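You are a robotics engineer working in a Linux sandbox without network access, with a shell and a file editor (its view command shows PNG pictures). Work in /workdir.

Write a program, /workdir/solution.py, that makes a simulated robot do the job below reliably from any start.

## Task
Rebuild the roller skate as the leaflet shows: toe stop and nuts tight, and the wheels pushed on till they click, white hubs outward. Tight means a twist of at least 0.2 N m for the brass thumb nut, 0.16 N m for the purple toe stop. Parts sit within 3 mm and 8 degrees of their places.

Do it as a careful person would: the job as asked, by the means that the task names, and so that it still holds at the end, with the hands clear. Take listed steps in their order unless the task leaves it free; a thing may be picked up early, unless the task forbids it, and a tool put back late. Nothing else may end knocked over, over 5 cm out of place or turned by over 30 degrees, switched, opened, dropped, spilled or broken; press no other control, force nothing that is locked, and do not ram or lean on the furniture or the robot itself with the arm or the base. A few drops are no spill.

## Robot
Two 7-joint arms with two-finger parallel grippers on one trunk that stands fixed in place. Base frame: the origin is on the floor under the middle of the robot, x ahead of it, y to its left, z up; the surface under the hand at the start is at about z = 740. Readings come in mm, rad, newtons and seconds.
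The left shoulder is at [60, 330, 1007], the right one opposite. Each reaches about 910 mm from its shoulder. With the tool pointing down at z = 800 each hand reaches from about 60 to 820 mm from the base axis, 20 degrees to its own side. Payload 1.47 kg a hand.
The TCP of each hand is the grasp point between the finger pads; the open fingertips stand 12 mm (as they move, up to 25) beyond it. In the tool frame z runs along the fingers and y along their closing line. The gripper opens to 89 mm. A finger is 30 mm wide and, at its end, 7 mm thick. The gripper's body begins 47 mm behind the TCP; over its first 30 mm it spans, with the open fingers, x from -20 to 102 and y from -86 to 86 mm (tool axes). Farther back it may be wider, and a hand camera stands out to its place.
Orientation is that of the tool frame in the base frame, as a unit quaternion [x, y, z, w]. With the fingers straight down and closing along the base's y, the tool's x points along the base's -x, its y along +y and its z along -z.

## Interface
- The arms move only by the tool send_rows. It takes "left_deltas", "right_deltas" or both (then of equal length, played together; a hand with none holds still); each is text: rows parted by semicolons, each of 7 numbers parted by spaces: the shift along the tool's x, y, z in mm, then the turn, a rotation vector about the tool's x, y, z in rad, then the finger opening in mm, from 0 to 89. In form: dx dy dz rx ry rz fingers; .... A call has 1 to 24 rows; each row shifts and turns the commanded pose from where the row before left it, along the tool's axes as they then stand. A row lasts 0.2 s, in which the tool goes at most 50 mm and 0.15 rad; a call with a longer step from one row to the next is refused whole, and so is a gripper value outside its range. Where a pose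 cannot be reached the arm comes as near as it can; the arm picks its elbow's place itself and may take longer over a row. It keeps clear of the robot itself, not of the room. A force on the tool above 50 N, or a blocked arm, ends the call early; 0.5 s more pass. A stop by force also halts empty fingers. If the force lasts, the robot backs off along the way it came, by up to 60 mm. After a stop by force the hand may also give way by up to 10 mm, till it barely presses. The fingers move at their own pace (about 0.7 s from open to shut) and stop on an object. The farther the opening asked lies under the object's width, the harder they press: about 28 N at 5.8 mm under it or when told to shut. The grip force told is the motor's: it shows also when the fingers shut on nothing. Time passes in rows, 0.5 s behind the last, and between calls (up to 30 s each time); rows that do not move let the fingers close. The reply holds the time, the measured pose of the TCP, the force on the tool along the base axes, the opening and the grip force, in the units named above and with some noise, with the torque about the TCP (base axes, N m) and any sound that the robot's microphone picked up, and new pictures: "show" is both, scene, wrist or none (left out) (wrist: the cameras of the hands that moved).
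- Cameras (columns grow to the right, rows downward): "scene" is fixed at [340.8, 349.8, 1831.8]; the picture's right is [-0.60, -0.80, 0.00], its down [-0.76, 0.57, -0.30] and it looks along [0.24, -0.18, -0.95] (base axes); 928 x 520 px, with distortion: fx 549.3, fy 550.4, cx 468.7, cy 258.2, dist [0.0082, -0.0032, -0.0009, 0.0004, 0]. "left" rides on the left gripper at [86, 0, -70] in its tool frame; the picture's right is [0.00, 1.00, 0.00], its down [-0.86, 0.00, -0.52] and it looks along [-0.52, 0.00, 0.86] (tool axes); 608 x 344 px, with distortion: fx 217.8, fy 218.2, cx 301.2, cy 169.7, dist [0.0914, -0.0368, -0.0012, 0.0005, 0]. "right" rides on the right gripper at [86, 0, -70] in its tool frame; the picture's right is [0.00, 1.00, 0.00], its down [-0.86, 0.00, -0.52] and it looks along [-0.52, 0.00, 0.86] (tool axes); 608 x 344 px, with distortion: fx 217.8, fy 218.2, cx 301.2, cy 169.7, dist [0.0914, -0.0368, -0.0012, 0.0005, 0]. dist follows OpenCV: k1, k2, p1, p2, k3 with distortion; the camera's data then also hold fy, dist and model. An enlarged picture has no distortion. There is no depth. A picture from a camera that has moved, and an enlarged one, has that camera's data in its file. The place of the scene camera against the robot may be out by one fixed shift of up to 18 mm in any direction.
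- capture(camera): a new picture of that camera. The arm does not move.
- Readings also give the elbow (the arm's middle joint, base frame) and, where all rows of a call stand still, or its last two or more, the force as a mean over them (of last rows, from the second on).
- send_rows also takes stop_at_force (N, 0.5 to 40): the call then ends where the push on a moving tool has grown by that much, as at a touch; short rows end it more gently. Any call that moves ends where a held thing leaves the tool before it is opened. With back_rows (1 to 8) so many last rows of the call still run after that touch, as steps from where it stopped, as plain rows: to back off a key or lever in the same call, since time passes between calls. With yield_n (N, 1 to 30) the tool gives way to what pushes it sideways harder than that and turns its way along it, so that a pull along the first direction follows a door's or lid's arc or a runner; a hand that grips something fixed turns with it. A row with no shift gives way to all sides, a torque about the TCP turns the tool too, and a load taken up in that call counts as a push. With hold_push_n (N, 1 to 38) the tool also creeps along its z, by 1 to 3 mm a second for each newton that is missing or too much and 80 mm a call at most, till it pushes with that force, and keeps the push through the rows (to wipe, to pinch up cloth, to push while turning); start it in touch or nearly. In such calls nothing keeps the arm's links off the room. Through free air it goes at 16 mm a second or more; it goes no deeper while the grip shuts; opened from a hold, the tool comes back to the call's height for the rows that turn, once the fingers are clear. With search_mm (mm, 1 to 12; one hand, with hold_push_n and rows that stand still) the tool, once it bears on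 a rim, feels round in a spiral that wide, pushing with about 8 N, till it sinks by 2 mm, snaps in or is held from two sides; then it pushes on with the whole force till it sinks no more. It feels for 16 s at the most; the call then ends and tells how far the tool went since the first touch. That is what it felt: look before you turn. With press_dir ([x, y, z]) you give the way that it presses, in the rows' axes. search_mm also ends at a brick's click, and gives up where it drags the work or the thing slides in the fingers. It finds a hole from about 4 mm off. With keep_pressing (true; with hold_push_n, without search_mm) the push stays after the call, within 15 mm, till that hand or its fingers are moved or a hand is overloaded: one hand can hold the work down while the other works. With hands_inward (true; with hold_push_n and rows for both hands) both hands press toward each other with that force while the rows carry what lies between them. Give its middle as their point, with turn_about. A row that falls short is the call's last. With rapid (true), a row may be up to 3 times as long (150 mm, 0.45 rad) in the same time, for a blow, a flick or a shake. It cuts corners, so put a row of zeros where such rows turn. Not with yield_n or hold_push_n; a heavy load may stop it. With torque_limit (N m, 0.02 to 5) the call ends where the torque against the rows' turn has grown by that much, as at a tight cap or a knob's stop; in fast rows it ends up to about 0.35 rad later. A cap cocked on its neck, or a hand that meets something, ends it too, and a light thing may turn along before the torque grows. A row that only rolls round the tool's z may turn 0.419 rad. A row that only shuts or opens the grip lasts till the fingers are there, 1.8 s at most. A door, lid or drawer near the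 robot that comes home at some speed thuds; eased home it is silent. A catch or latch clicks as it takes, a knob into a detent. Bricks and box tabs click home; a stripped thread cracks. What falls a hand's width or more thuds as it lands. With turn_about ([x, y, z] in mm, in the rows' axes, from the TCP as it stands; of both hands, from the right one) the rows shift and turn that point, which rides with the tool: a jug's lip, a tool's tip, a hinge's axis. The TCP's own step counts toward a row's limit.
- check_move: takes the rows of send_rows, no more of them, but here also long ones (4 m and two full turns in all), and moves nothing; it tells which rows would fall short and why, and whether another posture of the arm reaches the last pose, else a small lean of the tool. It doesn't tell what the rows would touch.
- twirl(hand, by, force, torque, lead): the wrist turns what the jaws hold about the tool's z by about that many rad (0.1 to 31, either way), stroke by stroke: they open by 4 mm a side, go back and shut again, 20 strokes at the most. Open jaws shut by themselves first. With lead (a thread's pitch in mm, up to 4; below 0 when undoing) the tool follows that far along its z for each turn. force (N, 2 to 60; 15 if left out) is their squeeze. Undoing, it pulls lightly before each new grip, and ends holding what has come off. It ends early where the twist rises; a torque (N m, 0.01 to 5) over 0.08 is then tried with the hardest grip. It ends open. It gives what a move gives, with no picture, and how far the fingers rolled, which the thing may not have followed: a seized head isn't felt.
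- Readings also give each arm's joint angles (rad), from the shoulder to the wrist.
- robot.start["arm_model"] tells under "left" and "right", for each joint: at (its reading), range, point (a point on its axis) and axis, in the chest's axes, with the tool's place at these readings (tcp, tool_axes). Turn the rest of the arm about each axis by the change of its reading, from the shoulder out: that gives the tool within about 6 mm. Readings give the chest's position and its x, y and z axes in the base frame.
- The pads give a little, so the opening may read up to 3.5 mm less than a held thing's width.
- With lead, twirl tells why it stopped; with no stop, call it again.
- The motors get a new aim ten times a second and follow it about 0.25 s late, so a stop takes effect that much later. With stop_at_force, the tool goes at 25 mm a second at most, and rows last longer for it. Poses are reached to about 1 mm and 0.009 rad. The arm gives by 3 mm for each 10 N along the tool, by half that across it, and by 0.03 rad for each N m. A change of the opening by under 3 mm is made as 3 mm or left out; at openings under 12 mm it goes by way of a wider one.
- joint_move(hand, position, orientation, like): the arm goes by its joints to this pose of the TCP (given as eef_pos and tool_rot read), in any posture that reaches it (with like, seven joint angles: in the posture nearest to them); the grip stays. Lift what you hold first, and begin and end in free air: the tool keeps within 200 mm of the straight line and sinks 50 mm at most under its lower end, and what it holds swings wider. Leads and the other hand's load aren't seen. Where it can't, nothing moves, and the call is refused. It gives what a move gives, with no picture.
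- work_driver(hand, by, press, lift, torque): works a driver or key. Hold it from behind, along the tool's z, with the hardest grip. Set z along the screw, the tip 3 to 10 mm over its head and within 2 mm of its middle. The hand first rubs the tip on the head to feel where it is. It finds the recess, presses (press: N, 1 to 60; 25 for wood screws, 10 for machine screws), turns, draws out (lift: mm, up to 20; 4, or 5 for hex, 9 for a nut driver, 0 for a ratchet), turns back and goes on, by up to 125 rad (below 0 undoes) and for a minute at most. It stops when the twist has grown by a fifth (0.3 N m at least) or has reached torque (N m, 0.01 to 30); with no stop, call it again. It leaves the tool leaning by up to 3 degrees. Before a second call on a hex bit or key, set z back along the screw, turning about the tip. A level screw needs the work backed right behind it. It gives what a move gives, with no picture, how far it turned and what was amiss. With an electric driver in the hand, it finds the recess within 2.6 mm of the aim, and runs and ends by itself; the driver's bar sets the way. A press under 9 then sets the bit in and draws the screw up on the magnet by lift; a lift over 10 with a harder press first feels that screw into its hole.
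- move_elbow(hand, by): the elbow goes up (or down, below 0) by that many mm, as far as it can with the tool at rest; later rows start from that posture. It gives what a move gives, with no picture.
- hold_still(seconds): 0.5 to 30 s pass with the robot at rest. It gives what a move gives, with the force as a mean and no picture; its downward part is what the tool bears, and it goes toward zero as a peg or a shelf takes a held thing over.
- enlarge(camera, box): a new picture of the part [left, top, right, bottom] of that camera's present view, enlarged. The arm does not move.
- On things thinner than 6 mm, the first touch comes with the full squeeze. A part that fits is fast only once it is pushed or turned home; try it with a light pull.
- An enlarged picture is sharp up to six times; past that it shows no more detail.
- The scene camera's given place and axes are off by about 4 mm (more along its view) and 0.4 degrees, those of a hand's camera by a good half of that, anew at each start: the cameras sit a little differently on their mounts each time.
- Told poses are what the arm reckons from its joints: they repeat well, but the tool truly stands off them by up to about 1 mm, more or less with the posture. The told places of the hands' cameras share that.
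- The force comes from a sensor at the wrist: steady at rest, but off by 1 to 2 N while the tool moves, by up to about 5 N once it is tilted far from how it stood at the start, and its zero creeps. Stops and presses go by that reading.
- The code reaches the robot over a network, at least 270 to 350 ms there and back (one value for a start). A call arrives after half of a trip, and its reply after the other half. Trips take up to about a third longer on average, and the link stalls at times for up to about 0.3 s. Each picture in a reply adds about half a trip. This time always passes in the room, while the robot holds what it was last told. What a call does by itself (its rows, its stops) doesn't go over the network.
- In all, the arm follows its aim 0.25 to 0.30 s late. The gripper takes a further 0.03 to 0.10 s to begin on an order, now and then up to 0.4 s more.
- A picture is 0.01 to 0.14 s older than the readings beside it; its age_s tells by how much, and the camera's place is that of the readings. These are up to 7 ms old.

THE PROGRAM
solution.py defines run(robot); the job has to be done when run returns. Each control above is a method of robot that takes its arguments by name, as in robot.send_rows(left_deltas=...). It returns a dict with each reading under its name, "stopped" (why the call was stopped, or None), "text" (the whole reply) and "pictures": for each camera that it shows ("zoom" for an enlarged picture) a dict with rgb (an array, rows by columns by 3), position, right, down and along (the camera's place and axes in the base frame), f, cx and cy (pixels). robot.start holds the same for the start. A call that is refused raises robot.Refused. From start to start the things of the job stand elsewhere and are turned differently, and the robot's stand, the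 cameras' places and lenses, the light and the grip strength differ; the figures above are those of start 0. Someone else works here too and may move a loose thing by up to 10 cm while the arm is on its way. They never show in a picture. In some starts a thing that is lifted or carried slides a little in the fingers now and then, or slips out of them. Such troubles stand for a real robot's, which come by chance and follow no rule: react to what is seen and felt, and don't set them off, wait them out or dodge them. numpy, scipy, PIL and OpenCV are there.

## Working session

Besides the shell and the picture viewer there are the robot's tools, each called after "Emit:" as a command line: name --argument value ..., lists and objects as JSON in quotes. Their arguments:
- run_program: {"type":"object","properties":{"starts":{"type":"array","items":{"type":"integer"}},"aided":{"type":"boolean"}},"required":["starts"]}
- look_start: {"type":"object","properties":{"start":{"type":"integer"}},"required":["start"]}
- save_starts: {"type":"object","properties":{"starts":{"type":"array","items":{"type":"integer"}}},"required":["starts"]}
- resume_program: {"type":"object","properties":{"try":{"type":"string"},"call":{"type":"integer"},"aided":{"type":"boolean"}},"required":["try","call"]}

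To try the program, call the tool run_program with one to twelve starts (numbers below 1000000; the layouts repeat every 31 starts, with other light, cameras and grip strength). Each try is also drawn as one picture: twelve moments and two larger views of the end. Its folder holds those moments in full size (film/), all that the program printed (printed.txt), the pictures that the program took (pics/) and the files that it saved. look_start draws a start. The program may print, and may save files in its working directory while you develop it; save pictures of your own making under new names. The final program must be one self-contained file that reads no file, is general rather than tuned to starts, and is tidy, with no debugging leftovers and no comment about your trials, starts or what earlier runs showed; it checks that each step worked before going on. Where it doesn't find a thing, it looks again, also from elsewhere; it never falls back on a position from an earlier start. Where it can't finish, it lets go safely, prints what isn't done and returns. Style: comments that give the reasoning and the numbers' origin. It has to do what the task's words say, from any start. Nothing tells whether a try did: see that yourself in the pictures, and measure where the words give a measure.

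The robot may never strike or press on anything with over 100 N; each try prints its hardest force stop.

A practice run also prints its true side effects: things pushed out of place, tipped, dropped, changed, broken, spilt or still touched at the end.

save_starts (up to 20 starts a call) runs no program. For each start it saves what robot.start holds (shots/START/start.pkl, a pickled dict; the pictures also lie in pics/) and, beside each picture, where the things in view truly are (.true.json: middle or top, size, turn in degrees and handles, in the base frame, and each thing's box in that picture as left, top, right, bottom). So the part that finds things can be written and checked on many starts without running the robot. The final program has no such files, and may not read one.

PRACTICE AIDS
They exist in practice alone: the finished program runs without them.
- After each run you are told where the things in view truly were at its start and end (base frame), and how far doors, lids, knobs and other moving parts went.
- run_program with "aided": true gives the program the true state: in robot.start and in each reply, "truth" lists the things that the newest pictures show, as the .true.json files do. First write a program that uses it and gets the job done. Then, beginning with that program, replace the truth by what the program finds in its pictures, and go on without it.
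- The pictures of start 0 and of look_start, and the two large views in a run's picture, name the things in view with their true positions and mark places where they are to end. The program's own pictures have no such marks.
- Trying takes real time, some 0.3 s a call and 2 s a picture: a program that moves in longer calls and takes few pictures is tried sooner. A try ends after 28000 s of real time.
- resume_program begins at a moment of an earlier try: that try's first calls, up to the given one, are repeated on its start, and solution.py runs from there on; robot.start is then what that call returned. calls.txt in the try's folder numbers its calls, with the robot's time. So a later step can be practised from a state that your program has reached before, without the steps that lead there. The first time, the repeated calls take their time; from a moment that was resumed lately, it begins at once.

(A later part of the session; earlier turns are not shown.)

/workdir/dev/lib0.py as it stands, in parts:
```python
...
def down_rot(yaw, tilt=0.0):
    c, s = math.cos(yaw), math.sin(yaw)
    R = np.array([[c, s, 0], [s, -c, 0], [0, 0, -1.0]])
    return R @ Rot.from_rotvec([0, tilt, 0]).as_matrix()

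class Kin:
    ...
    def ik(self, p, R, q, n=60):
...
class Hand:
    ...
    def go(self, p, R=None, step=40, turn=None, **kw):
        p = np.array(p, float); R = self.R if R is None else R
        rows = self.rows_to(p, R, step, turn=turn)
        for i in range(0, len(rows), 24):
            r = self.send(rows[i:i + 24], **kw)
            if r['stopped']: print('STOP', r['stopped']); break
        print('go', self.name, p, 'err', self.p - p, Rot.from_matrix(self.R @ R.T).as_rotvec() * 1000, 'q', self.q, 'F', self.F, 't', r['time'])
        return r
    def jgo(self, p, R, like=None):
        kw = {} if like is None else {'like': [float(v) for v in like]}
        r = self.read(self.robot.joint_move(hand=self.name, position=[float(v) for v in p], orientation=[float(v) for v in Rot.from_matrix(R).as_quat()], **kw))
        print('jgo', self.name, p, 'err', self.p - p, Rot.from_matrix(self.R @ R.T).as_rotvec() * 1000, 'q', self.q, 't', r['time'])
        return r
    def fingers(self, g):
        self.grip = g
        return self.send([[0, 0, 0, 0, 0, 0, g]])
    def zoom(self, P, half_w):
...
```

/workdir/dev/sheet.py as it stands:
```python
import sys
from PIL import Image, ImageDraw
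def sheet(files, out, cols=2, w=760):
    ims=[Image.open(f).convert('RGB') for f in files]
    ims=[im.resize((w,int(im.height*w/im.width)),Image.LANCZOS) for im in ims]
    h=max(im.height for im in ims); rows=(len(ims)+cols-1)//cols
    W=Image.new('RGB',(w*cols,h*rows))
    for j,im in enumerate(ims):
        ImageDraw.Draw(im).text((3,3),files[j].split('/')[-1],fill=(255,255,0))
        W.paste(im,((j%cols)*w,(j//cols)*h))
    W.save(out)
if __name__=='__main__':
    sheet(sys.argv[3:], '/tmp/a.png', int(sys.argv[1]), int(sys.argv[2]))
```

View /tmp/b.png

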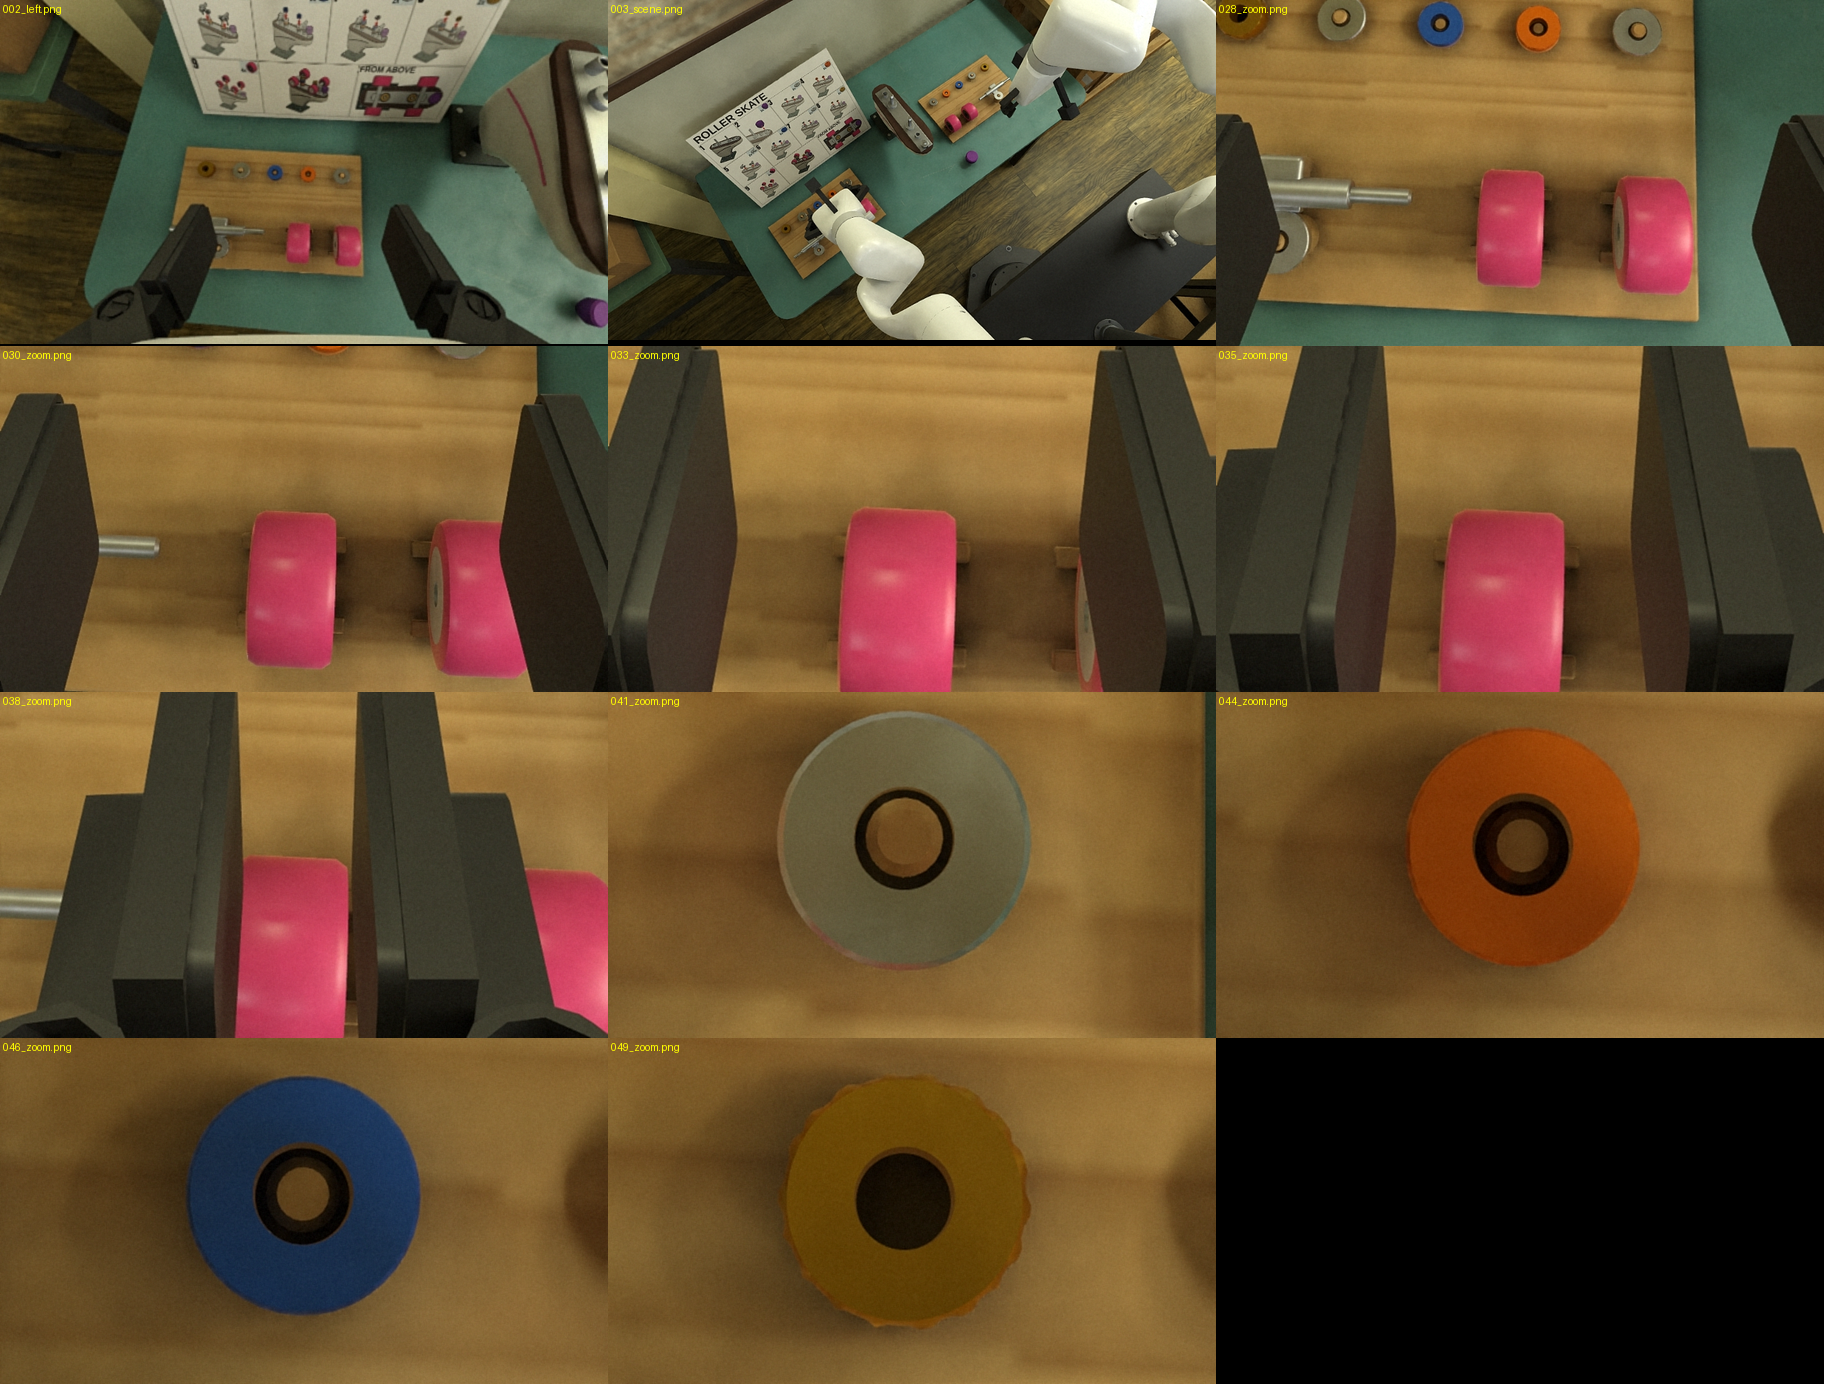

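View /tmp/a.png

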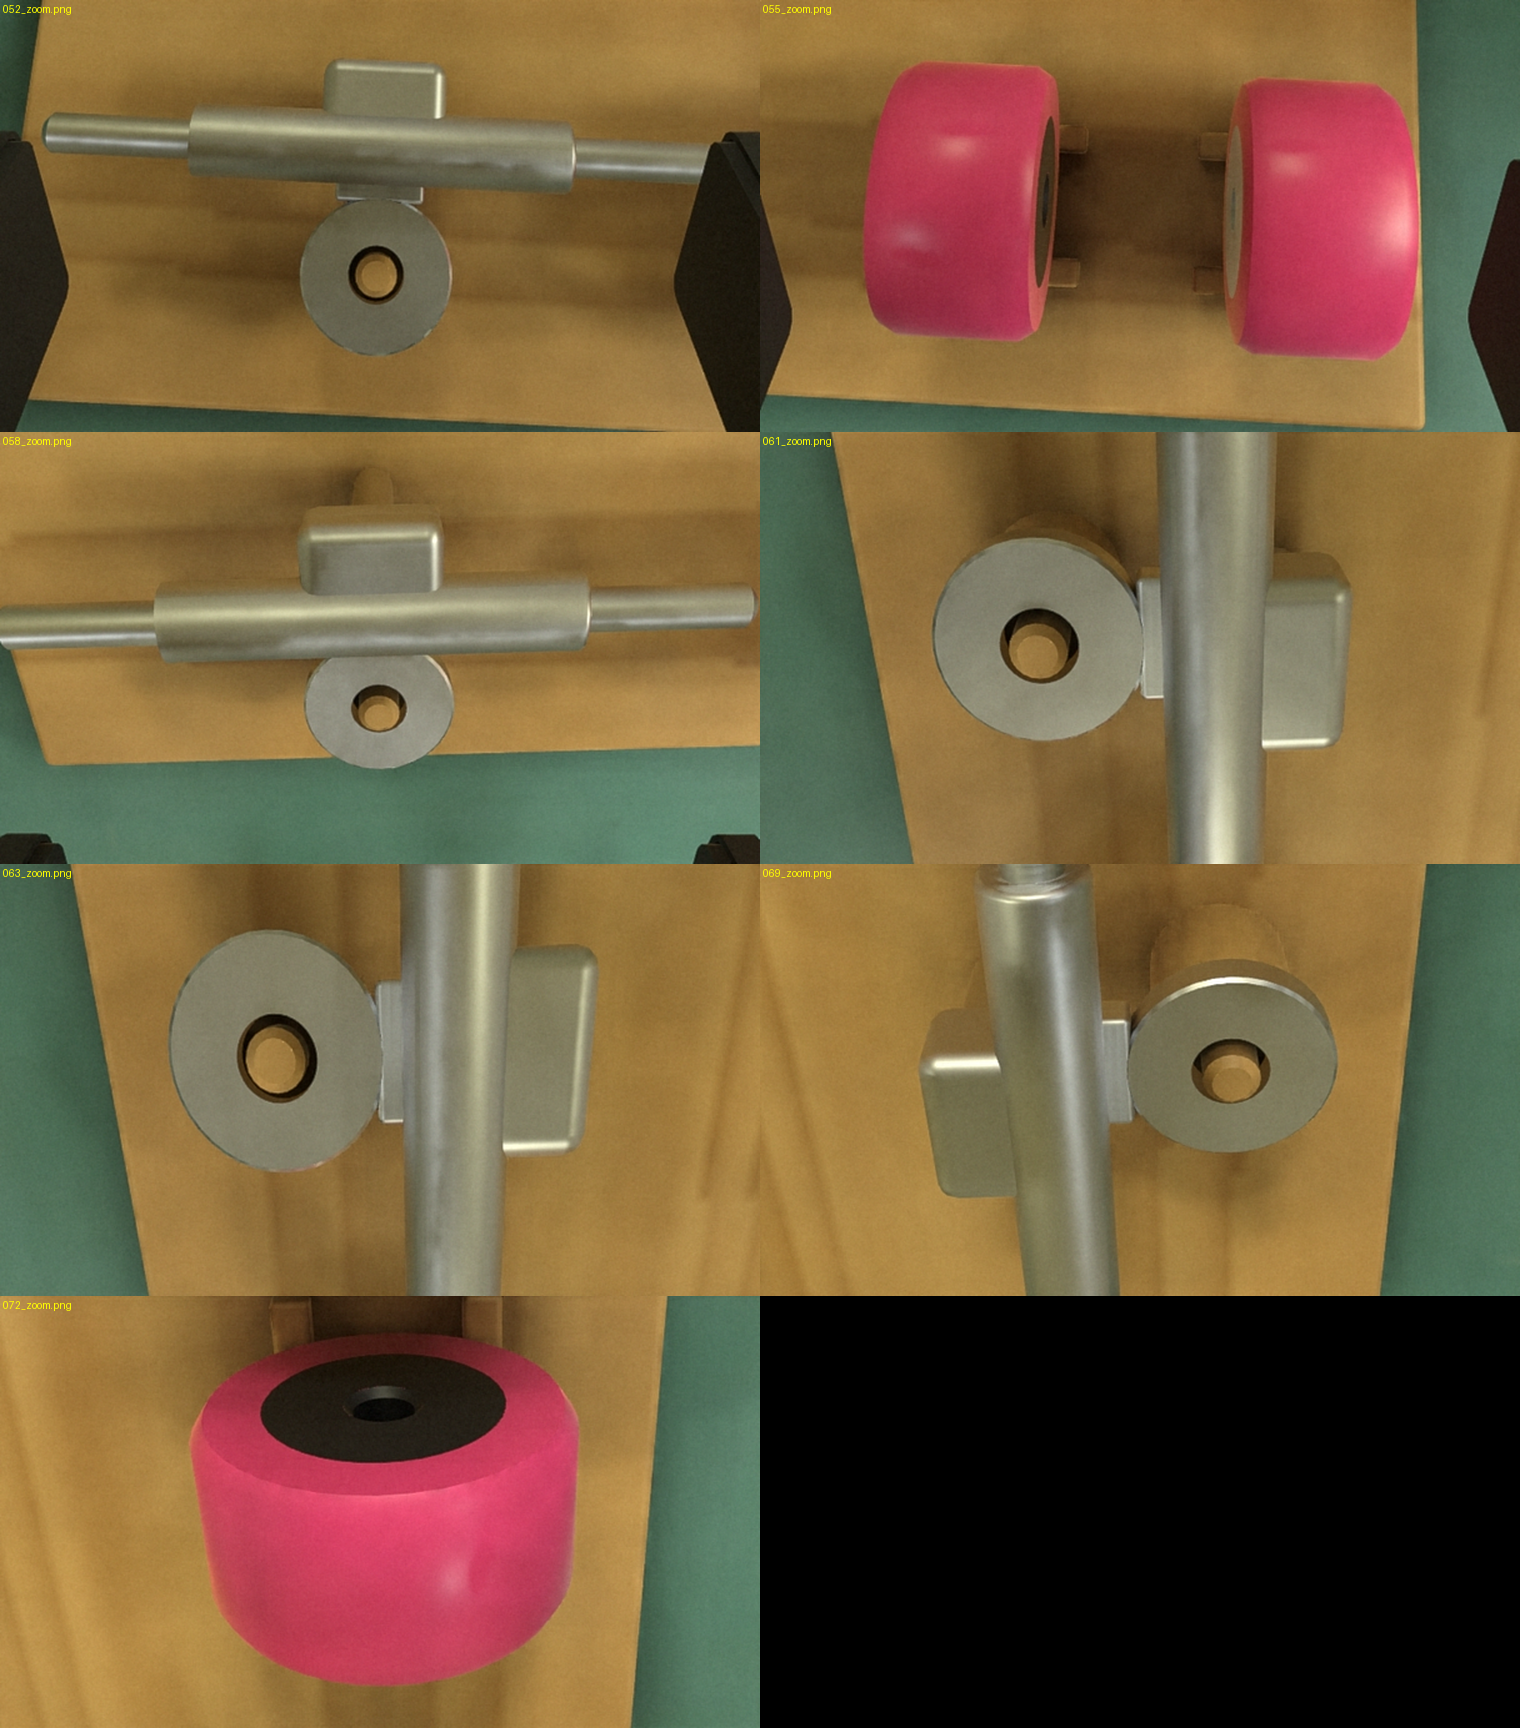

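```bash
cd /workdir/dev; cat > e3.py <<'EOF'
D = math.radians
def szoom(robot, P, hw):
    c = robot.start['pictures']['scene']
    v = np.array([c['right'], c['down'], c['along']]) @ (np.array(P) - c['position'])
    u = np.array([c['cx'], c['cy']]) + c['f'] * v[:2] / v[2]; w = hw * c['f'] / v[2]
    robot.enlarge(camera='scene', box=[int(u[0]-w), int(u[1]-w*.56), int(u[0]+w), int(u[1]+w*.56)])
def run(robot):
    L = Hand(robot, 'left'); Rr = Hand(robot, 'right')
    Rr.go([350, -400, 1130])
    R = down_rot(D(-15), D(45))
    q, e1, e2 = L.kin.ik(np.array([600, 200, 1050.]), R, [0, .3, 0, 1.2, 0, .2, 0]); print(q, e1, e2)
    L.jgo([600, 200, 1050], R, like=q)
    L.go([670, 112, 1010], R); L.zoom([695,109,900], 190)
    L.go([760, 109, 985], R); L.zoom([760,109,930], 32)
    L.go([675, 109, 985], R); L.zoom([675,109,930], 32)
    L.go([615, 109, 985], R); L.zoom([622,109,905], 50)
    R = down_rot(D(-90), D(0))
    L.go([620, 170, 1000], R)
    L.go([630, 109, 990], R); L.zoom([640,109,915], 85)
    L.go([660, 150, 990], R); L.zoom([730,109,925], 110)
    R = down_rot(D(-90), D(70))
    L.go([660, 250, 1000], R)
    L.go([690, 240, 900], R); L.zoom([690,109,915], 130); L.zoom([675,109,925], 60); L.zoom([620,109,905], 50)
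    L.go([660, 250, 1000], R)
    R = down_rot(D(-35), D(45))
    L.go([500, 60, 1000], R)
    L.go([515, -15, 815], R); L.zoom([525,-22,755], 40)
    L.go([450, 30, 790], R); L.zoom([525,-22,755], 40)
    L.go([450, 100, 1000], R)
    R = down_rot(D(70), D(65))
    L.go([480, 330, 1000], R)
    L.go([480, 400, 860], R); L.zoom([585,515,775], 75)
    L.go([480, 330, 1000], R)
    R = down_rot(D(-50), D(85))
    L.go([600, 250, 1100], R)
    R = R @ Rot.from_rotvec([0,0,D(90)]).as_matrix()
    L.go([600, 250, 1100], R); szoom(robot, L.p + L.R @ [0,0,-90], 200)
    R = R @ Rot.from_rotvec([0,0,D(-90)]).as_matrix()
    L.go([600, 250, 1100], R); szoom(robot, L.p + L.R @ [0,0,-90], 200)
    L.fingers(26); szoom(robot, L.p + L.R @ [0,0,-40], 130)
EOF
cat lib0.py e3.py > ../solution.py
```

```text
(no output)
```

Emit:
run_program --starts '[0]'

```text
start 0: the program ran to its end; ended at 68 s after 38 calls; force stops 0; side effects: none; picture: runs/006_start0/film.png
truly, at the start (base frame, mm): steel washer middle [690.0, 341.0, 760.0], turned -88.0 degrees; orange cushion middle [688.0, 396.0, 756.0], turned -88.0 degrees; blue cushion middle [686.0, 451.0, 755.0], turned -88.0 degrees; steel washer middle [684.0, 506.0, 760.0], turned -88.0 degrees; skate truck middle [580.0, 515.0, 773.0], turned 2.0 degrees; steel washer middle [753.0, -40.0, 760.0], turned -90.0 degrees; orange cushion middle [753.0, -95.0, 756.0], turned -90.0 degrees; blue cushion middle [753.0, -150.0, 755.0], turned -90.0 degrees; steel washer middle [754.0, -205.0, 760.0], turned -90.0 degrees; skate truck middle [650.0, -219.0, 773.0], turned 0.0 degrees; pink wheel middle [585.0, 334.0, 780.0], turned -65.0 degrees; pink wheel middle [583.0, 402.0, 780.0], turned -65.0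 degrees; brass thumb nut middle [682.0, 564.0, 755.0], turned -88.0 degrees; pink wheel middle [648.0, -38.0, 780.0], turned -112.0 degrees; pink wheel middle [648.0, -106.0, 780.0], turned -112.0 degrees; brass thumb nut middle [754.0, -263.0, 755.0], turned -90.0 degrees
truly, at the end (base frame, mm): steel washer middle [690.0, 341.0, 760.0], turned -88.0 degrees; orange cushion middle [688.0, 396.0, 756.0], turned -88.0 degrees; blue cushion middle [686.0, 451.0, 755.0], turned -88.0 degrees; steel washer middle [684.0, 506.0, 760.0], turned -88.0 degrees; skate truck middle [580.0, 515.0, 773.0], turned 2.0 degrees; steel washer middle [753.0, -40.0, 760.0], turned -90.0 degrees; orange cushion middle [753.0, -95.0, 756.0], turned -90.0 degrees; blue cushion middle [753.0, -150.0, 755.0], turned -90.0 degrees; steel washer middle [754.0, -205.0, 760.0], turned -90.0 degrees; skate truck middle [650.0, -219.0, 773.0], turned 0.0 degrees; pink wheel middle [585.0, 334.0, 780.0], turned -65.0 degrees; pink wheel middle [583.0, 402.0, 780.0], turned -65.0 degrees; brass thumb nut middle [682.0, 564.0, 755.0], turned -88.0 degrees; pink wheel middle [648.0, -38.0, 780.0], turned -112.0 degrees; pink wheel middle [648.0, -106.0, 780.0], turned -112.0 degrees; brass thumb nut middle [754.0, -263.0, 755.0], turned -90.0 degrees
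] err [-0.9 -1.3 -0.7] [-8.49 -0.    5.66] q [ 0.09  0.57  0.29  1.22 -0.15  1.37 -1.19] F [0.  0.1 0.3] t 24.3
zoom [730, 109, 925] [18, 26, 362, 220] 1.82 times; it has an f, cx and cy of its own
go left [ 660.  250. 1000.] err [0.6 0.3 0.6] [ 4.56 -1.97 -0.35] q [-0.64  0.69  0.57  1.46  0.86  1.42 -2.01] F [0.  0.4 0.2] t 27.9
go left [690. 240. 900.] err [-0.3  0.9 -0.4] [ 0.63  4.29 -1.27] q [-0.55  0.93  0.53  1.33  0.8   1.33 -2.09] F [0.1 0.2 0.5] t 30.2
zoom [690, 109, 915] [138, 0, 462, 168] 1.95 times; it has an f, cx and cy of its own
zoom [675, 109, 925] [242, 20, 398, 108] 3.97 times; it has an f, cx and cy of its own
zoom [620, 109, 905] [324, 54, 443, 122] 5.18 times; it has an f, cx and cy of its own
go left [ 660.  250. 1000.] err [-0.6  0.3  0.2] [-3.31 -0.35  1.97] q [-0.65  0.69  0.58  1.47  0.86  1.42 -2.01] F [-0.2  0.3  0.5] t 33.6
go left [ 500.   60. 1000.] err [ 0.2  0.  -0.8] [ 2.66 -3.73 -3.45] q [-0.5  -0.41  1.09  2.43  1.31  0.3  -1.07] F [0.2 0.2 0.1] t 36.2
go left [515. -15. 815.] err [-0.3  0.3  0. ] [ 3.25 -0.37  3.45] q [-0.1   0.78  1.03  2.29  0.84 -0.77 -1.08] F [0.2 0.2 0.2] t 38.2
zoom [525, -22, 755] [248, 192, 354, 251] 5.77 times; it has an f, cx and cy of its own
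go left [450.  30. 790.] err [ 0.6 -0.7 -0.5] [-3.42  5.61  1.83] q [-0.23  0.84  1.08  2.57  0.65 -0.96 -0.93] F [-0.1  0.4  0.4] t 41.1
zoom [525, -22, 755] [245, 81, 354, 143] 5.62 times; it has an f, cx and cy of its own
go left [ 450.  100. 1000.] err [-1.  -0.6  0.4] [ 1.93 -3.5  -1.69] q [-1.28  0.55  2.23  2.4   1.88 -0.62 -1.99] F [0.2 0.5 0.4] t 44.0
go left [ 480.  330. 1000.] err [ 1.1  1.  -0.2] [-3.38  2.76 -3.44] q [-1.9  -0.58  2.32  1.92  2.34 -1.13 -0.98] F [0.4 0.  0.1] t 47.7
go left [480. 400. 860.] err [-0.5 -0.1 -0.7] [1.32 0.05 1.98] q [-2.   -0.9   2.37  2.09  2.33 -0.77 -0.68] F [0.6 0.1 0.2] t 49.5
zoom [585, 515, 775] [288, 103, 416, 176] 4.78 times; it has an f, cx and cy of its own
go left [ 480.  330. 1000.] err [-0.1 -0.5  1.1] [-2.26  2.23 -0.22] q [-1.9  -0.58  2.31  1.92  2.35 -1.14 -0.99] F [0.3 0.3 0.3] t 51.8
go left [ 600.  250. 1100.] err [ 0.3  0.4 -0.9] [3.85 1.36 4.82] q [-1.57  1.33  1.72  2.42 -0.39  0.01 -0.92] F [0.4 0.6 0.3] t 56.8
go left [ 600.  250. 1100.] err [-1.  -0.2  0.7] [ 1.29 -3.84 -8.25] q [-1.52  1.55  1.69  2.33 -1.08  0.18 -1.97] F [0.7 0.5 0.5] t 61.0
go left [ 600.  250. 1100.] err [-0.4  0.2 -0.1] [-6.18 -3.31  3.66] q [-1.57  1.35  1.71  2.42 -0.43  0.01 -0.89] F [0.6 0.3 0.5] t 64.9
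```

```bash
cd /workdir; Z=(runs/006_start0/pics/*zoom.png); python3 dev/sheet.py 3 608 "${Z[@]:0:12}"; cp /tmp/a.png /tmp/b.png;  python3 dev/sheet.py 2 760 "${Z[@]:12}"
```

```text
(no output)
```

View /tmp/b.png

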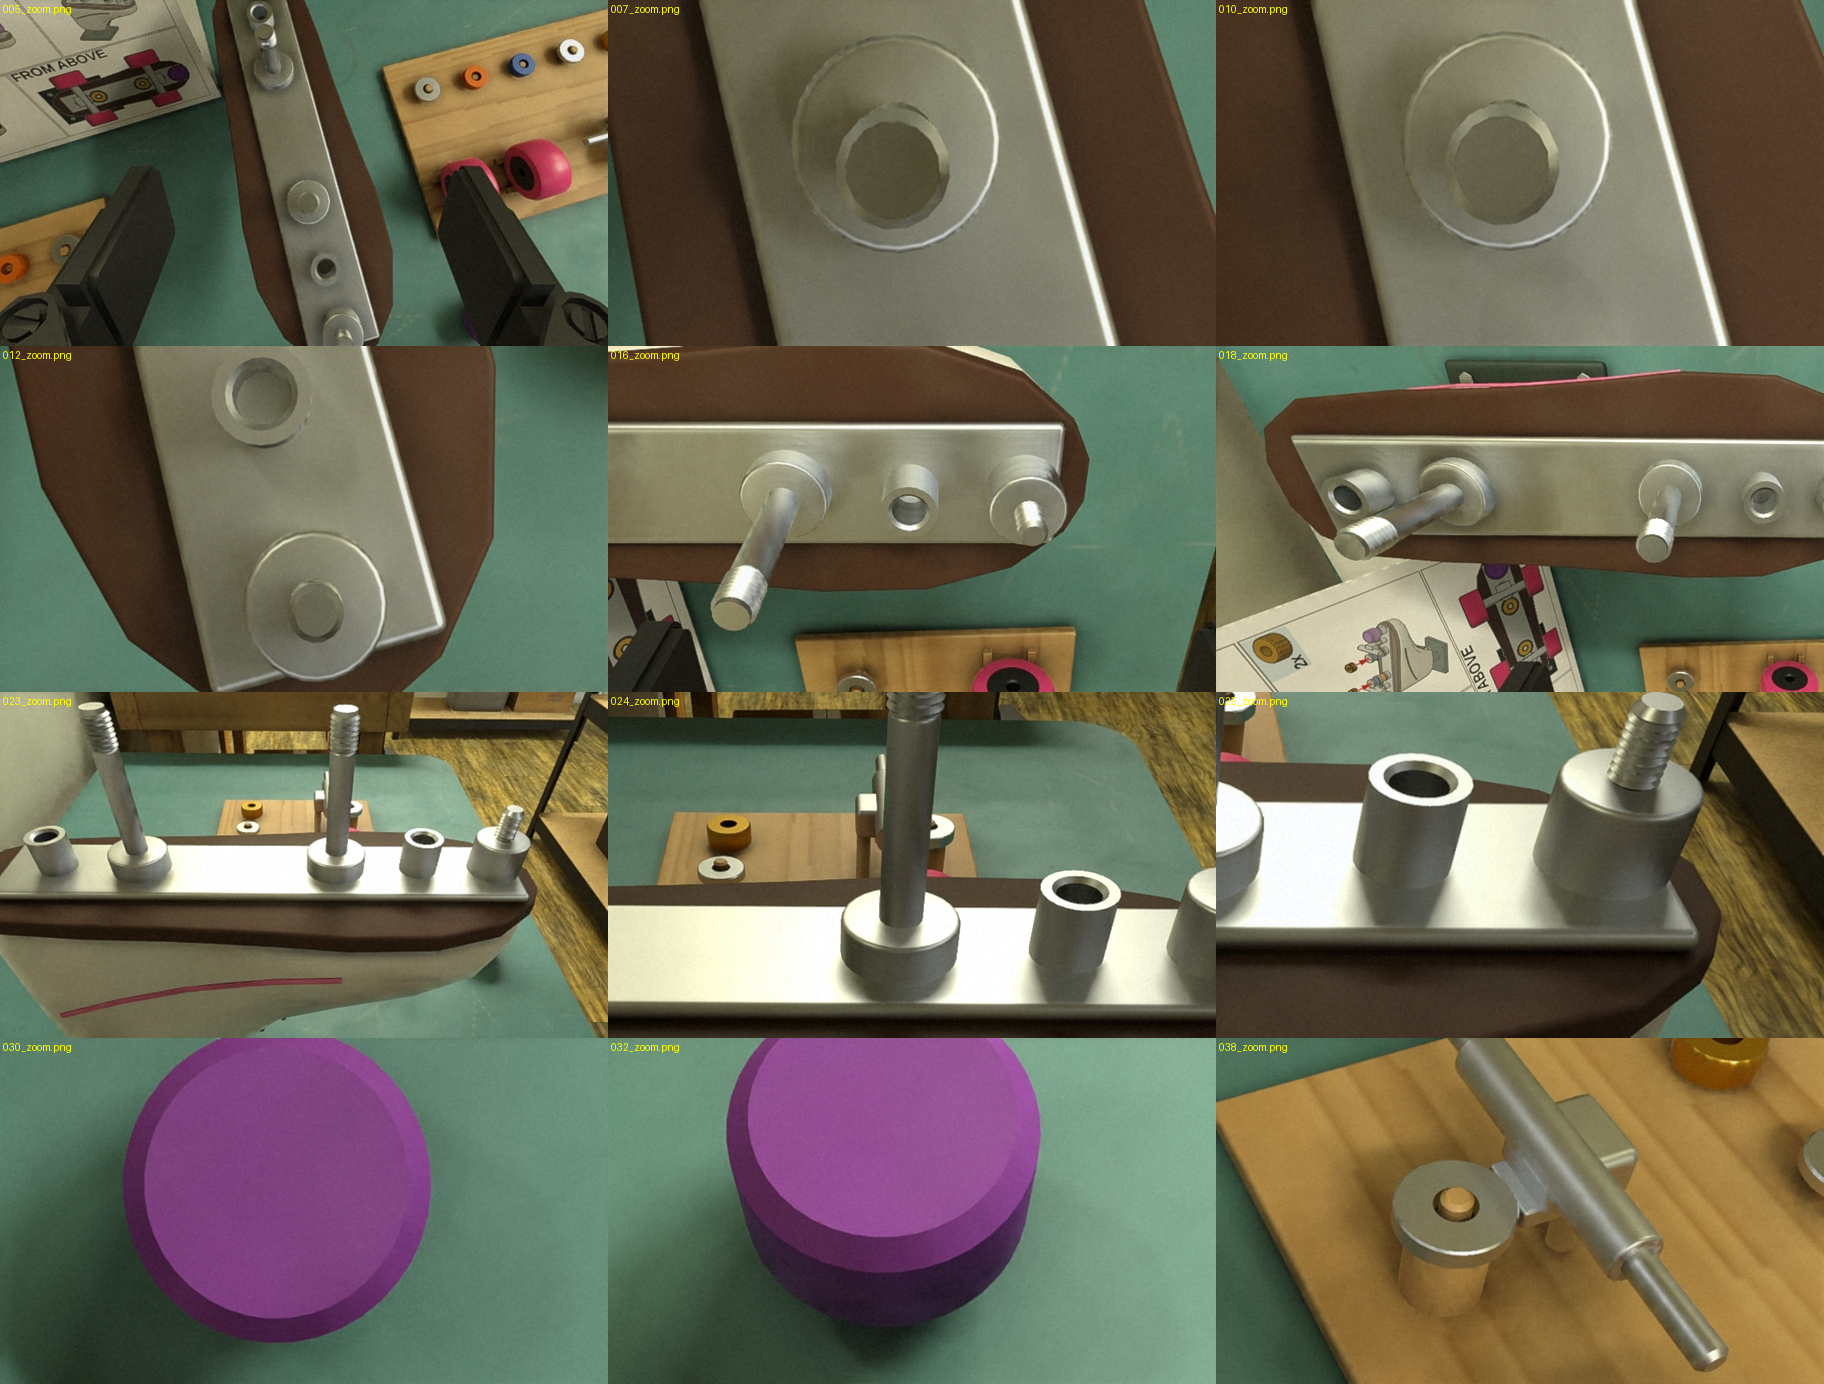

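View /tmp/a.png

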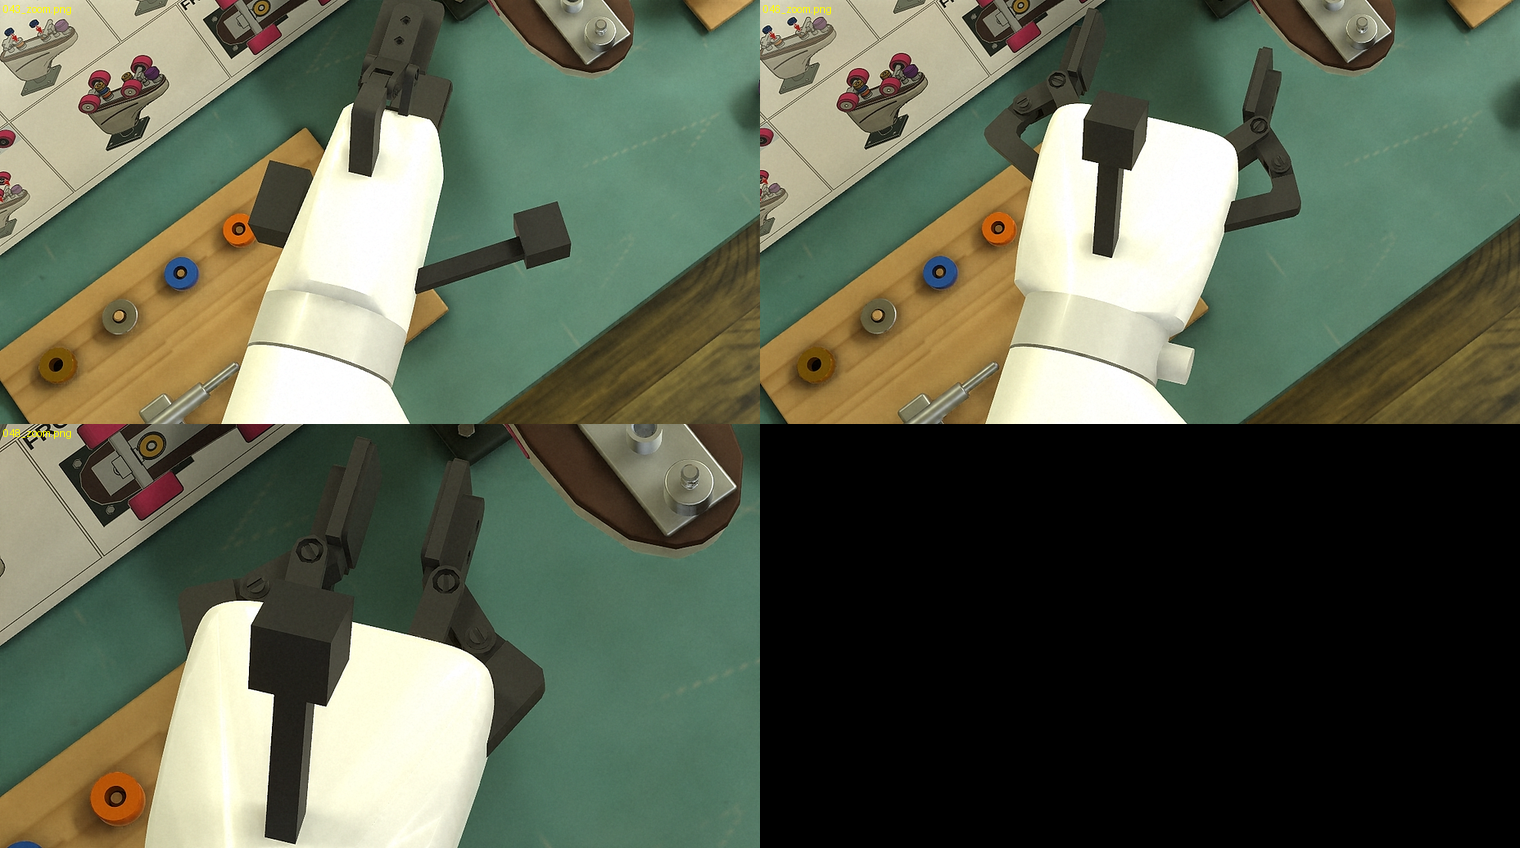

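```bash
cd /workdir/dev; cat > geo.py <<'EOF'
import math

import cv2
import numpy as np
from scipy.spatial.transform import Rotation

X, Y, Z = np.eye(3)
rad = math.radians


# ---------------------------------------------------------------- geometry
# A pose is a 4 x 4 matrix; lengths are mm, angles rad.

def unit(v):
    v = np.asarray(v, float)
    return v / np.maximum(np.linalg.norm(v, axis=-1, keepdims=True), 1e-9)


def spin(rotvec):
    return cv2.Rodrigues(np.asarray(rotvec, float))[0]


def rotvec_of(R):
    return Rotation.from_matrix(R).as_rotvec()


def pose(p=(0, 0, 0), R=None):
    T = np.eye(4)
    T[:3, 3] = p
    if R is not None:
        T[:3, :3] = R
    return T


def inverse(T):
    return pose(-T[:3, :3].T @ T[:3, 3], T[:3, :3].T)


def apply(T, points):
    return np.asarray(points, float) @ T[:3, :3].T + T[:3, 3]


def shifted(T, by):
    return pose(T[:3, 3] + by, T[:3, :3])


def turned(T, rotvec, about):
    """The pose T after a turn about an axis through the point `about`."""
    R = spin(rotvec)
    return pose(about + R @ (T[:3, 3] - about), R @ T[:3, :3])


def frame(axis):
    """Some rotation whose z is `axis`."""
    z = unit(axis)
    y = unit(np.cross(z, X if abs(z[0]) < 0.9 else -Z))
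    return np.c_[np.cross(y, z), y, z]


def bearing(v):
    return math.atan2(v[1], v[0])


def wrap(angle):
    return (angle + math.pi) % (2 * math.pi) - math.pi


class Solid:
    """A box, or a cylinder along its own z, by its pose and half sizes."""

    def __init__(self, T, half, is_round, drawn=True):
        self.T, self.half, self.is_round, self.drawn = T, np.array(half, float), is_round, drawn

    def moved(self, T):
        return Solid(T @ self.T, self.half, self.is_round, self.drawn)

    def local(self, points):
        return (points - self.T[:3, 3]) @ self.T[:3, :3]

    def distance(self, points):
        q = np.abs(self.local(points))
        if self.is_round:
            q = np.stack([np.hypot(q[..., 0], q[..., 1]), q[..., 2]], -1) - self.half[1:]
        else:
            q = q - self.half
        return np.linalg.norm(np.maximum(q, 0), axis=-1) + np.minimum(q.max(-1), 0)

    def hides(self, eye, points):
        """Which points it hides; it is shrunk a little so as not to hide its own outline."""
        o, d, half = self.local(eye), self.local(points) - self.local(eye), self.half - 0.15
        d[np.abs(d) < 1e-9] = 1e-9
        a, b = (-half - o) / d, (half - o) / d
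        enter, leave = np.minimum(a, b).max(1), np.maximum(a, b).min(1)
        if self.is_round:
            dd = d[:, 0] ** 2 + d[:, 1] ** 2
            mid = -(d[:, :2] @ o[:2]) / dd
            chord = np.sqrt(np.maximum(mid ** 2 - (o[:2] @ o[:2] - half[0] ** 2) / dd, 0))
            enter, leave = np.maximum(enter, mid - chord), np.minimum(leave, mid + chord)
        return (enter < leave) & (enter < 1) & (leave > 0)

    def edges(self, eye, step):
        """Its rims and outline as seen from `eye`: a list of (points, tangents)."""
        c, R, h = self.T[:3, 3], self.T[:3, :3], self.half
        if self.is_round:
            ends = [c - h[2] * R[:, 2], c + h[2] * R[:, 2]]
            found = [circle(end, R, h[0], step) for end in ends]
            e = self.local(eye)
            if math.hypot(e[0], e[1]) > 1.05 * h[0]:
                for side in (-1, 1):
                    a = bearing(e) + side * math.acos(h[0] / math.hypot(e[0], e[1]))
                    out = h[0] * (R[:, 0] * math.cos(a) + R[:, 1] * math.sin(a))
                    found.append(line(ends[0] + out, ends[1] + out, step))
            return found
        arms = (R * h).T
        return [line(mid - arms[i], mid + arms[i], step) for i in range(3)
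                for mid in (c + s * arms[i - 1] + t * arms[i - 2] for s in (-1, 1) for t in (-1, 1))]


def rod(radius, start, end, drawn=True):
    start, end = np.array(start, float), np.array(end, float)
    return Solid(pose((start + end) / 2, frame(end - start)),
                 [radius, radius, np.linalg.norm(end - start) / 2], True, drawn)


def post(radius, z0, z1, x=0.0, y=0.0, drawn=True):
    return rod(radius, (x, y, z0), (x, y, z1), drawn)


def box(xs, ys, zs, drawn=True):
    spans = np.array([xs, ys, zs], float)
    return Solid(pose(spans.mean(1)), np.abs(spans[:, 1] - spans[:, 0]) / 2, False, drawn)


def circle(centre, R, radius, step):
    a = np.linspace(0, 2 * math.pi, max(12, int(2 * math.pi * radius / step)), endpoint=False)[:, None]
    return (centre + radius * (np.cos(a) * R[:, 0] + np.sin(a) * R[:, 1]),
            np.cos(a) * R[:, 1] - np.sin(a) * R[:, 0])


def line(a, b, step):
    n = max(1, int(np.linalg.norm(b - a) / step))
    return a + (np.arange(n)[:, None] + 0.5) / n * (b - a), np.tile(unit(b - a), (n, 1))


class Shape:
    """A thing's solids, and level circles (x, y, z, radius) on them: holes, hubs, chamfers."""

    def __init__(self, solids, circles=()):
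        self.solids, self.circles = list(solids), list(circles)

    def placed(self, T):
        return [s.moved(T) for s in self.solids]

    def edges(self, T, eye, step, screens=()):
        """Points and tangents of the edges that `eye` sees with the thing at T, past the solids `screens`."""
        solids = self.placed(T)
        found = [e for s in solids if s.drawn for e in s.edges(eye, step)]
        found += [circle(apply(T, c[:3]), T[:3, :3], c[3], step) for c in self.circles]
        points, tangents = (np.concatenate(part) for part in zip(*found))
        seen = np.ones(len(points), bool)
        for s in solids + list(screens):
            seen &= ~s.hides(eye, points)
        return points[seen], tangents[seen]


# ---------------------------------------------------------------- pictures

class View:
    """A picture with its camera; `screens` are solids known to stand in it (the fingers)."""

    def __init__(self, picture, shift=0.0, screens=()):
        self.rgb = np.asarray(picture['rgb'])
        self.eye = np.array(picture['position'], float) + shift
        self.axes = unit([picture['right'], picture['down'], picture['along']])
        self.f = np.array([picture['f'], picture.get('fy', picture['f'])])
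        self.centre = np.array([picture['cx'], picture['cy']])
        self.dist = np.array(picture.get('dist', np.zeros(5)), float)
        self.size = np.array(self.rgb.shape[1::-1])
        self.screens = list(screens)
        self._slopes = None

    def project(self, points):
        v = (np.asarray(points, float) - self.eye) @ self.axes.T
        depth = np.maximum(v[..., 2], 1.0)
        x, y = v[..., 0] / depth, v[..., 1] / depth
        k1, k2, p1, p2, _ = self.dist
        r2 = np.minimum(x * x + y * y, 3.0)  # the lens model folds back beyond the picture's corners
        k = 1 + k1 * r2 + k2 * r2 * r2
        u = np.stack([x * k + 2 * p1 * x * y + p2 * (r2 + 2 * x * x),
                      y * k + 2 * p2 * x * y + p1 * (r2 + 2 * y * y)], -1)
        return u * self.f + self.centre

    def inside(self, uv, margin=1):
        return ((uv >= margin) & (uv <= self.size - 1 - margin)).all(-1)

    def ray(self, uv):
        aim = (np.asarray(uv, float) - self.centre) / self.f
        v = aim.copy()
        for _ in range(12):  # undo the distortion by iteration
            d = np.concatenate([v, np.ones(v.shape[:-1] + (1,))], -1) @ self.axes
            v = v + aim - (self.project(self.eye + 100 * d) - self.centre) / self.f
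        return unit(d)

    def on_level(self, uv, z):
        d = self.ray(uv)
        return self.eye + d * (z - self.eye[2]) / np.minimum(d[..., 2:], -1e-3)

    def pixel_size(self, point):
        return max((point - self.eye) @ self.axes[2], 20.0) / self.f[0]

    @property
    def slopes(self):
        """Each colour's slope along columns and rows, in units of the picture's own grain."""
        if self._slopes is None:
            image = cv2.GaussianBlur(np.log(self.rgb.astype(np.float32) + 30), (0, 0), 0.9)
            gx, gy = cv2.Sobel(image, -1, 1, 0), cv2.Sobel(image, -1, 0, 1)
            grain = np.clip(np.percentile(np.sqrt((gx ** 2 + gy ** 2).sum(2)), 35), 0.03, 0.09)
            self._slopes = gx / np.float32(grain), gy / np.float32(grain)
        return self._slopes

    def outline(self, shape, T, screens=(), spacing=3.0):
        """The shape's visible edges: their points in space and in the picture, and their normals there."""
        step = spacing * self.pixel_size(T[:3, 3])
        points, tangents = shape.edges(T, self.eye, step, self.screens + list(screens))
        uv = self.project(points)
        along = unit(self.project(points + 0.05 * tangents) - uv)
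        return points, uv, np.c_[-along[:, 1], along[:, 0]]

    def edge_peaks(self, uv, normals, reach):
        """Where edges cross each normal within `reach` pixels, and how clear they are (0 to 1)."""
        offsets = np.arange(-reach - 1, reach + 1.1, 0.5)
        at = (uv[:, None] + offsets[:, None] * normals[:, None]).astype(np.float32)
        gx, gy = (cv2.remap(g, at[..., 0], at[..., 1], cv2.INTER_LINEAR) for g in self.slopes)
        nx, ny = normals[:, 0, None, None], normals[:, 1, None, None]
        across = np.linalg.norm(gx * nx + gy * ny, axis=2)
        lengthwise = np.linalg.norm(gx * ny - gy * nx, axis=2)
        before, here, after = across[:, :-4], across[:, 2:-2], across[:, 4:]
        peak = (here >= across[:, 1:-3]) & (here > across[:, 3:-1])
        between = np.clip((after - before) / np.maximum(2 * (2 * here - before - after), 1e-6), -0.5, 0.5)
        excess = np.maximum(here - 1.5 * lengthwise[:, 2:-2] - 0.7, 0)
        return offsets[2:-2] + between, peak * excess / (excess + 1.5)


def edge_misfits(view, shape, T, screens, reach):
    """For each edge point of the shape, the likeliest edge of the picture within `reach` pixels."""
    points, uv, normals = view.outline(shape, T, screens)
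    keep = view.inside(uv, 3)
    points, uv, normals = points[keep], uv[keep], normals[keep]
    if not len(points):
        return points, normals, np.zeros(0), np.zeros(0)
    offsets, clear = view.edge_peaks(uv, normals, math.ceil(reach))
    weights = clear * np.exp(-2 * (offsets / reach) ** 2)
    best = np.arange(len(uv)), weights.argmax(1)
    return points, normals, offsets[best], weights[best]
EOF
cat > meas.py <<'EOF'
import sys,json,glob; sys.path.insert(0,'/workdir/dev')
from geo import *
from PIL import Image
np.set_printoptions(precision=2, suppress=True, linewidth=160)
def pic(f):
    c=json.load(open(f.replace('.png','.json'))); c['rgb']=np.array(Image.open(f).convert('RGB')); return c
def draw(view, items, up=1):
    im=cv2.resize(view.rgb,None,fx=up,fy=up,interpolation=cv2.INTER_CUBIC).copy()
    for it in items:
        _,uv,n=view.outline(it[0],it[1],it[2] if len(it)>2 else (),spacing=5/up)
        for u in uv[view.inside(uv)]:
            cv2.circle(im,tuple(int(round(a*16)) for a in ((u+.5)*up-.5)),12,(0,255,0),-1,cv2.LINE_AA,4)
    return im
def tile(ims,cols,out='/tmp/a.png'):
    h=max(i.shape[0] for i in ims); w=max(i.shape[1] for i in ims)
    W=np.zeros((h*((len(ims)+cols-1)//cols),w*cols,3),np.uint8)
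    for j,i in enumerate(ims): W[j//cols*h:j//cols*h+i.shape[0],j%cols*w:j%cols*w+i.shape[1]]=i
    Image.fromarray(W).save(out)
def tool_axes(p):
    r,d,a=(np.array(p[k]) for k in('right','down','along'))
    return np.c_[-.857*d-.515*a, r, -.515*d+.857*a]
EOF
python3 - <<'EOF'
import sys; sys.path.insert(0,'/workdir/dev')
from meas import *
from scipy.optimize import least_squares
# hand-picked correspondences for a first hand-eye estimate (start 0, left)
P={k:pic(f'/workdir/runs/{k[0]}_start0/pics/{k[1]}_zoom.png') for k in [('006','005'),('006','007'),('006','010'),('006','012'),('006','016'),('006','018'),('006','023'),('006','024'),('006','025'),('004','006'),('004','008'),('004','013'),('004','016')]}
s=608/760
obs={ 'kpF':{('006','010'):(1502-1216,168),('006','016'):(733-608,613-346),('006','018'):(1653-1216,547-346),('006','023'):(346,709-692),('006','005'):(309,201),('004','006'):(421*s,318*s),('004','008'):(425*s,289*s),('004','013'):(434*s,323*s),('004','016'):(426*s,180*s)},
 'kpR':{('006','007'):(892-608,171),('006','018'):(1352-1216,545-346),('006','023'):(92,707-692),('006','005'):(264,32),('004','008'):(705*s,286*s)},
 'stud':{('006','012'):(316,611-346),('006','016'):(1034-608,531-346),('006','023'):(515,809-692),('006','025'):(1664-1216,701-692),('004','006'):(227*s,200*s),('004','008'):(211*s,233*s),('004','013'):(291*s,122*s),('004','016'):(294*s,331*s)},
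 'cupF':{('006','012'):(261,394-346),('006','016'):(910-608,510-346),('006','018'):(1763-1216,498-346),('006','023'):(423,838-692),('006','024'):(1080-608,890-692),('006','025'):(1421-1216,776-692),('006','005'):(323,269)},
 'cupR':{('006','018'):(1346-1216,497-346),('006','023'):(44,835-692),('006','005'):(259,12)},
 'seatF':{('006','010'):(1506-1216,140),('006','016'):(784-608,497-346),('006','018'):(1669-1216,497-346),('006','023'):(336,851-692),('006','024'):(901-608,919-692)},
 'c1':{('006','012'):(445,628-346),('006','016'):(1064-608,424-346)},
 'c2':{('006','012'):(216,693-346),('006','025'):(1699-1216,936-692),('006','023'):(528,897-692)},
 'c3':{('006','018'):(1291-1216,436-346)}}
del obs['c3']
names=list(obs)
def res(x):
    r=[]
    for i,n in enumerate(names):
        for k,uv in obs[n].items():
            p=P[k]; A=tool_axes(p); v=View(p,A@x[:3]); v.axes=v.axes@spin(A@x[3:6]/1000).T
            r+=list((v.project(x[6+3*i:9+3*i])-uv)*v.pixel_size(x[6+3*i:9+3*i]))
    return np.r_[r,x[:3]/10,x[3:6]/15]
x0=np.r_[np.zeros(6),np.tile([680,109,920.],len(names))]
o=least_squares(res,x0); print(o.x[:6], np.abs(o.fun).max(), o.fun.std())
for i,n in enumerate(names): print(n,o.x[6+3*i:9+3*i])
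EOF
```

```text
[-1.78  0.64 -1.   -1.73 -2.86 -4.44] 1.1592427841624169 0.28922574377774807
kpF [675.61 109.21 958.31]
kpR [759.58 109.45 957.74]
stud [606.78 109.21 926.1 ]
cupF [639.86 109.52 914.19]
cupR [795.77 109.41 914.04]
seatF [675.74 109.68 907.91]
c1 [596.45  90.08 900.19]
c2 [596.53 128.62 899.31]
```

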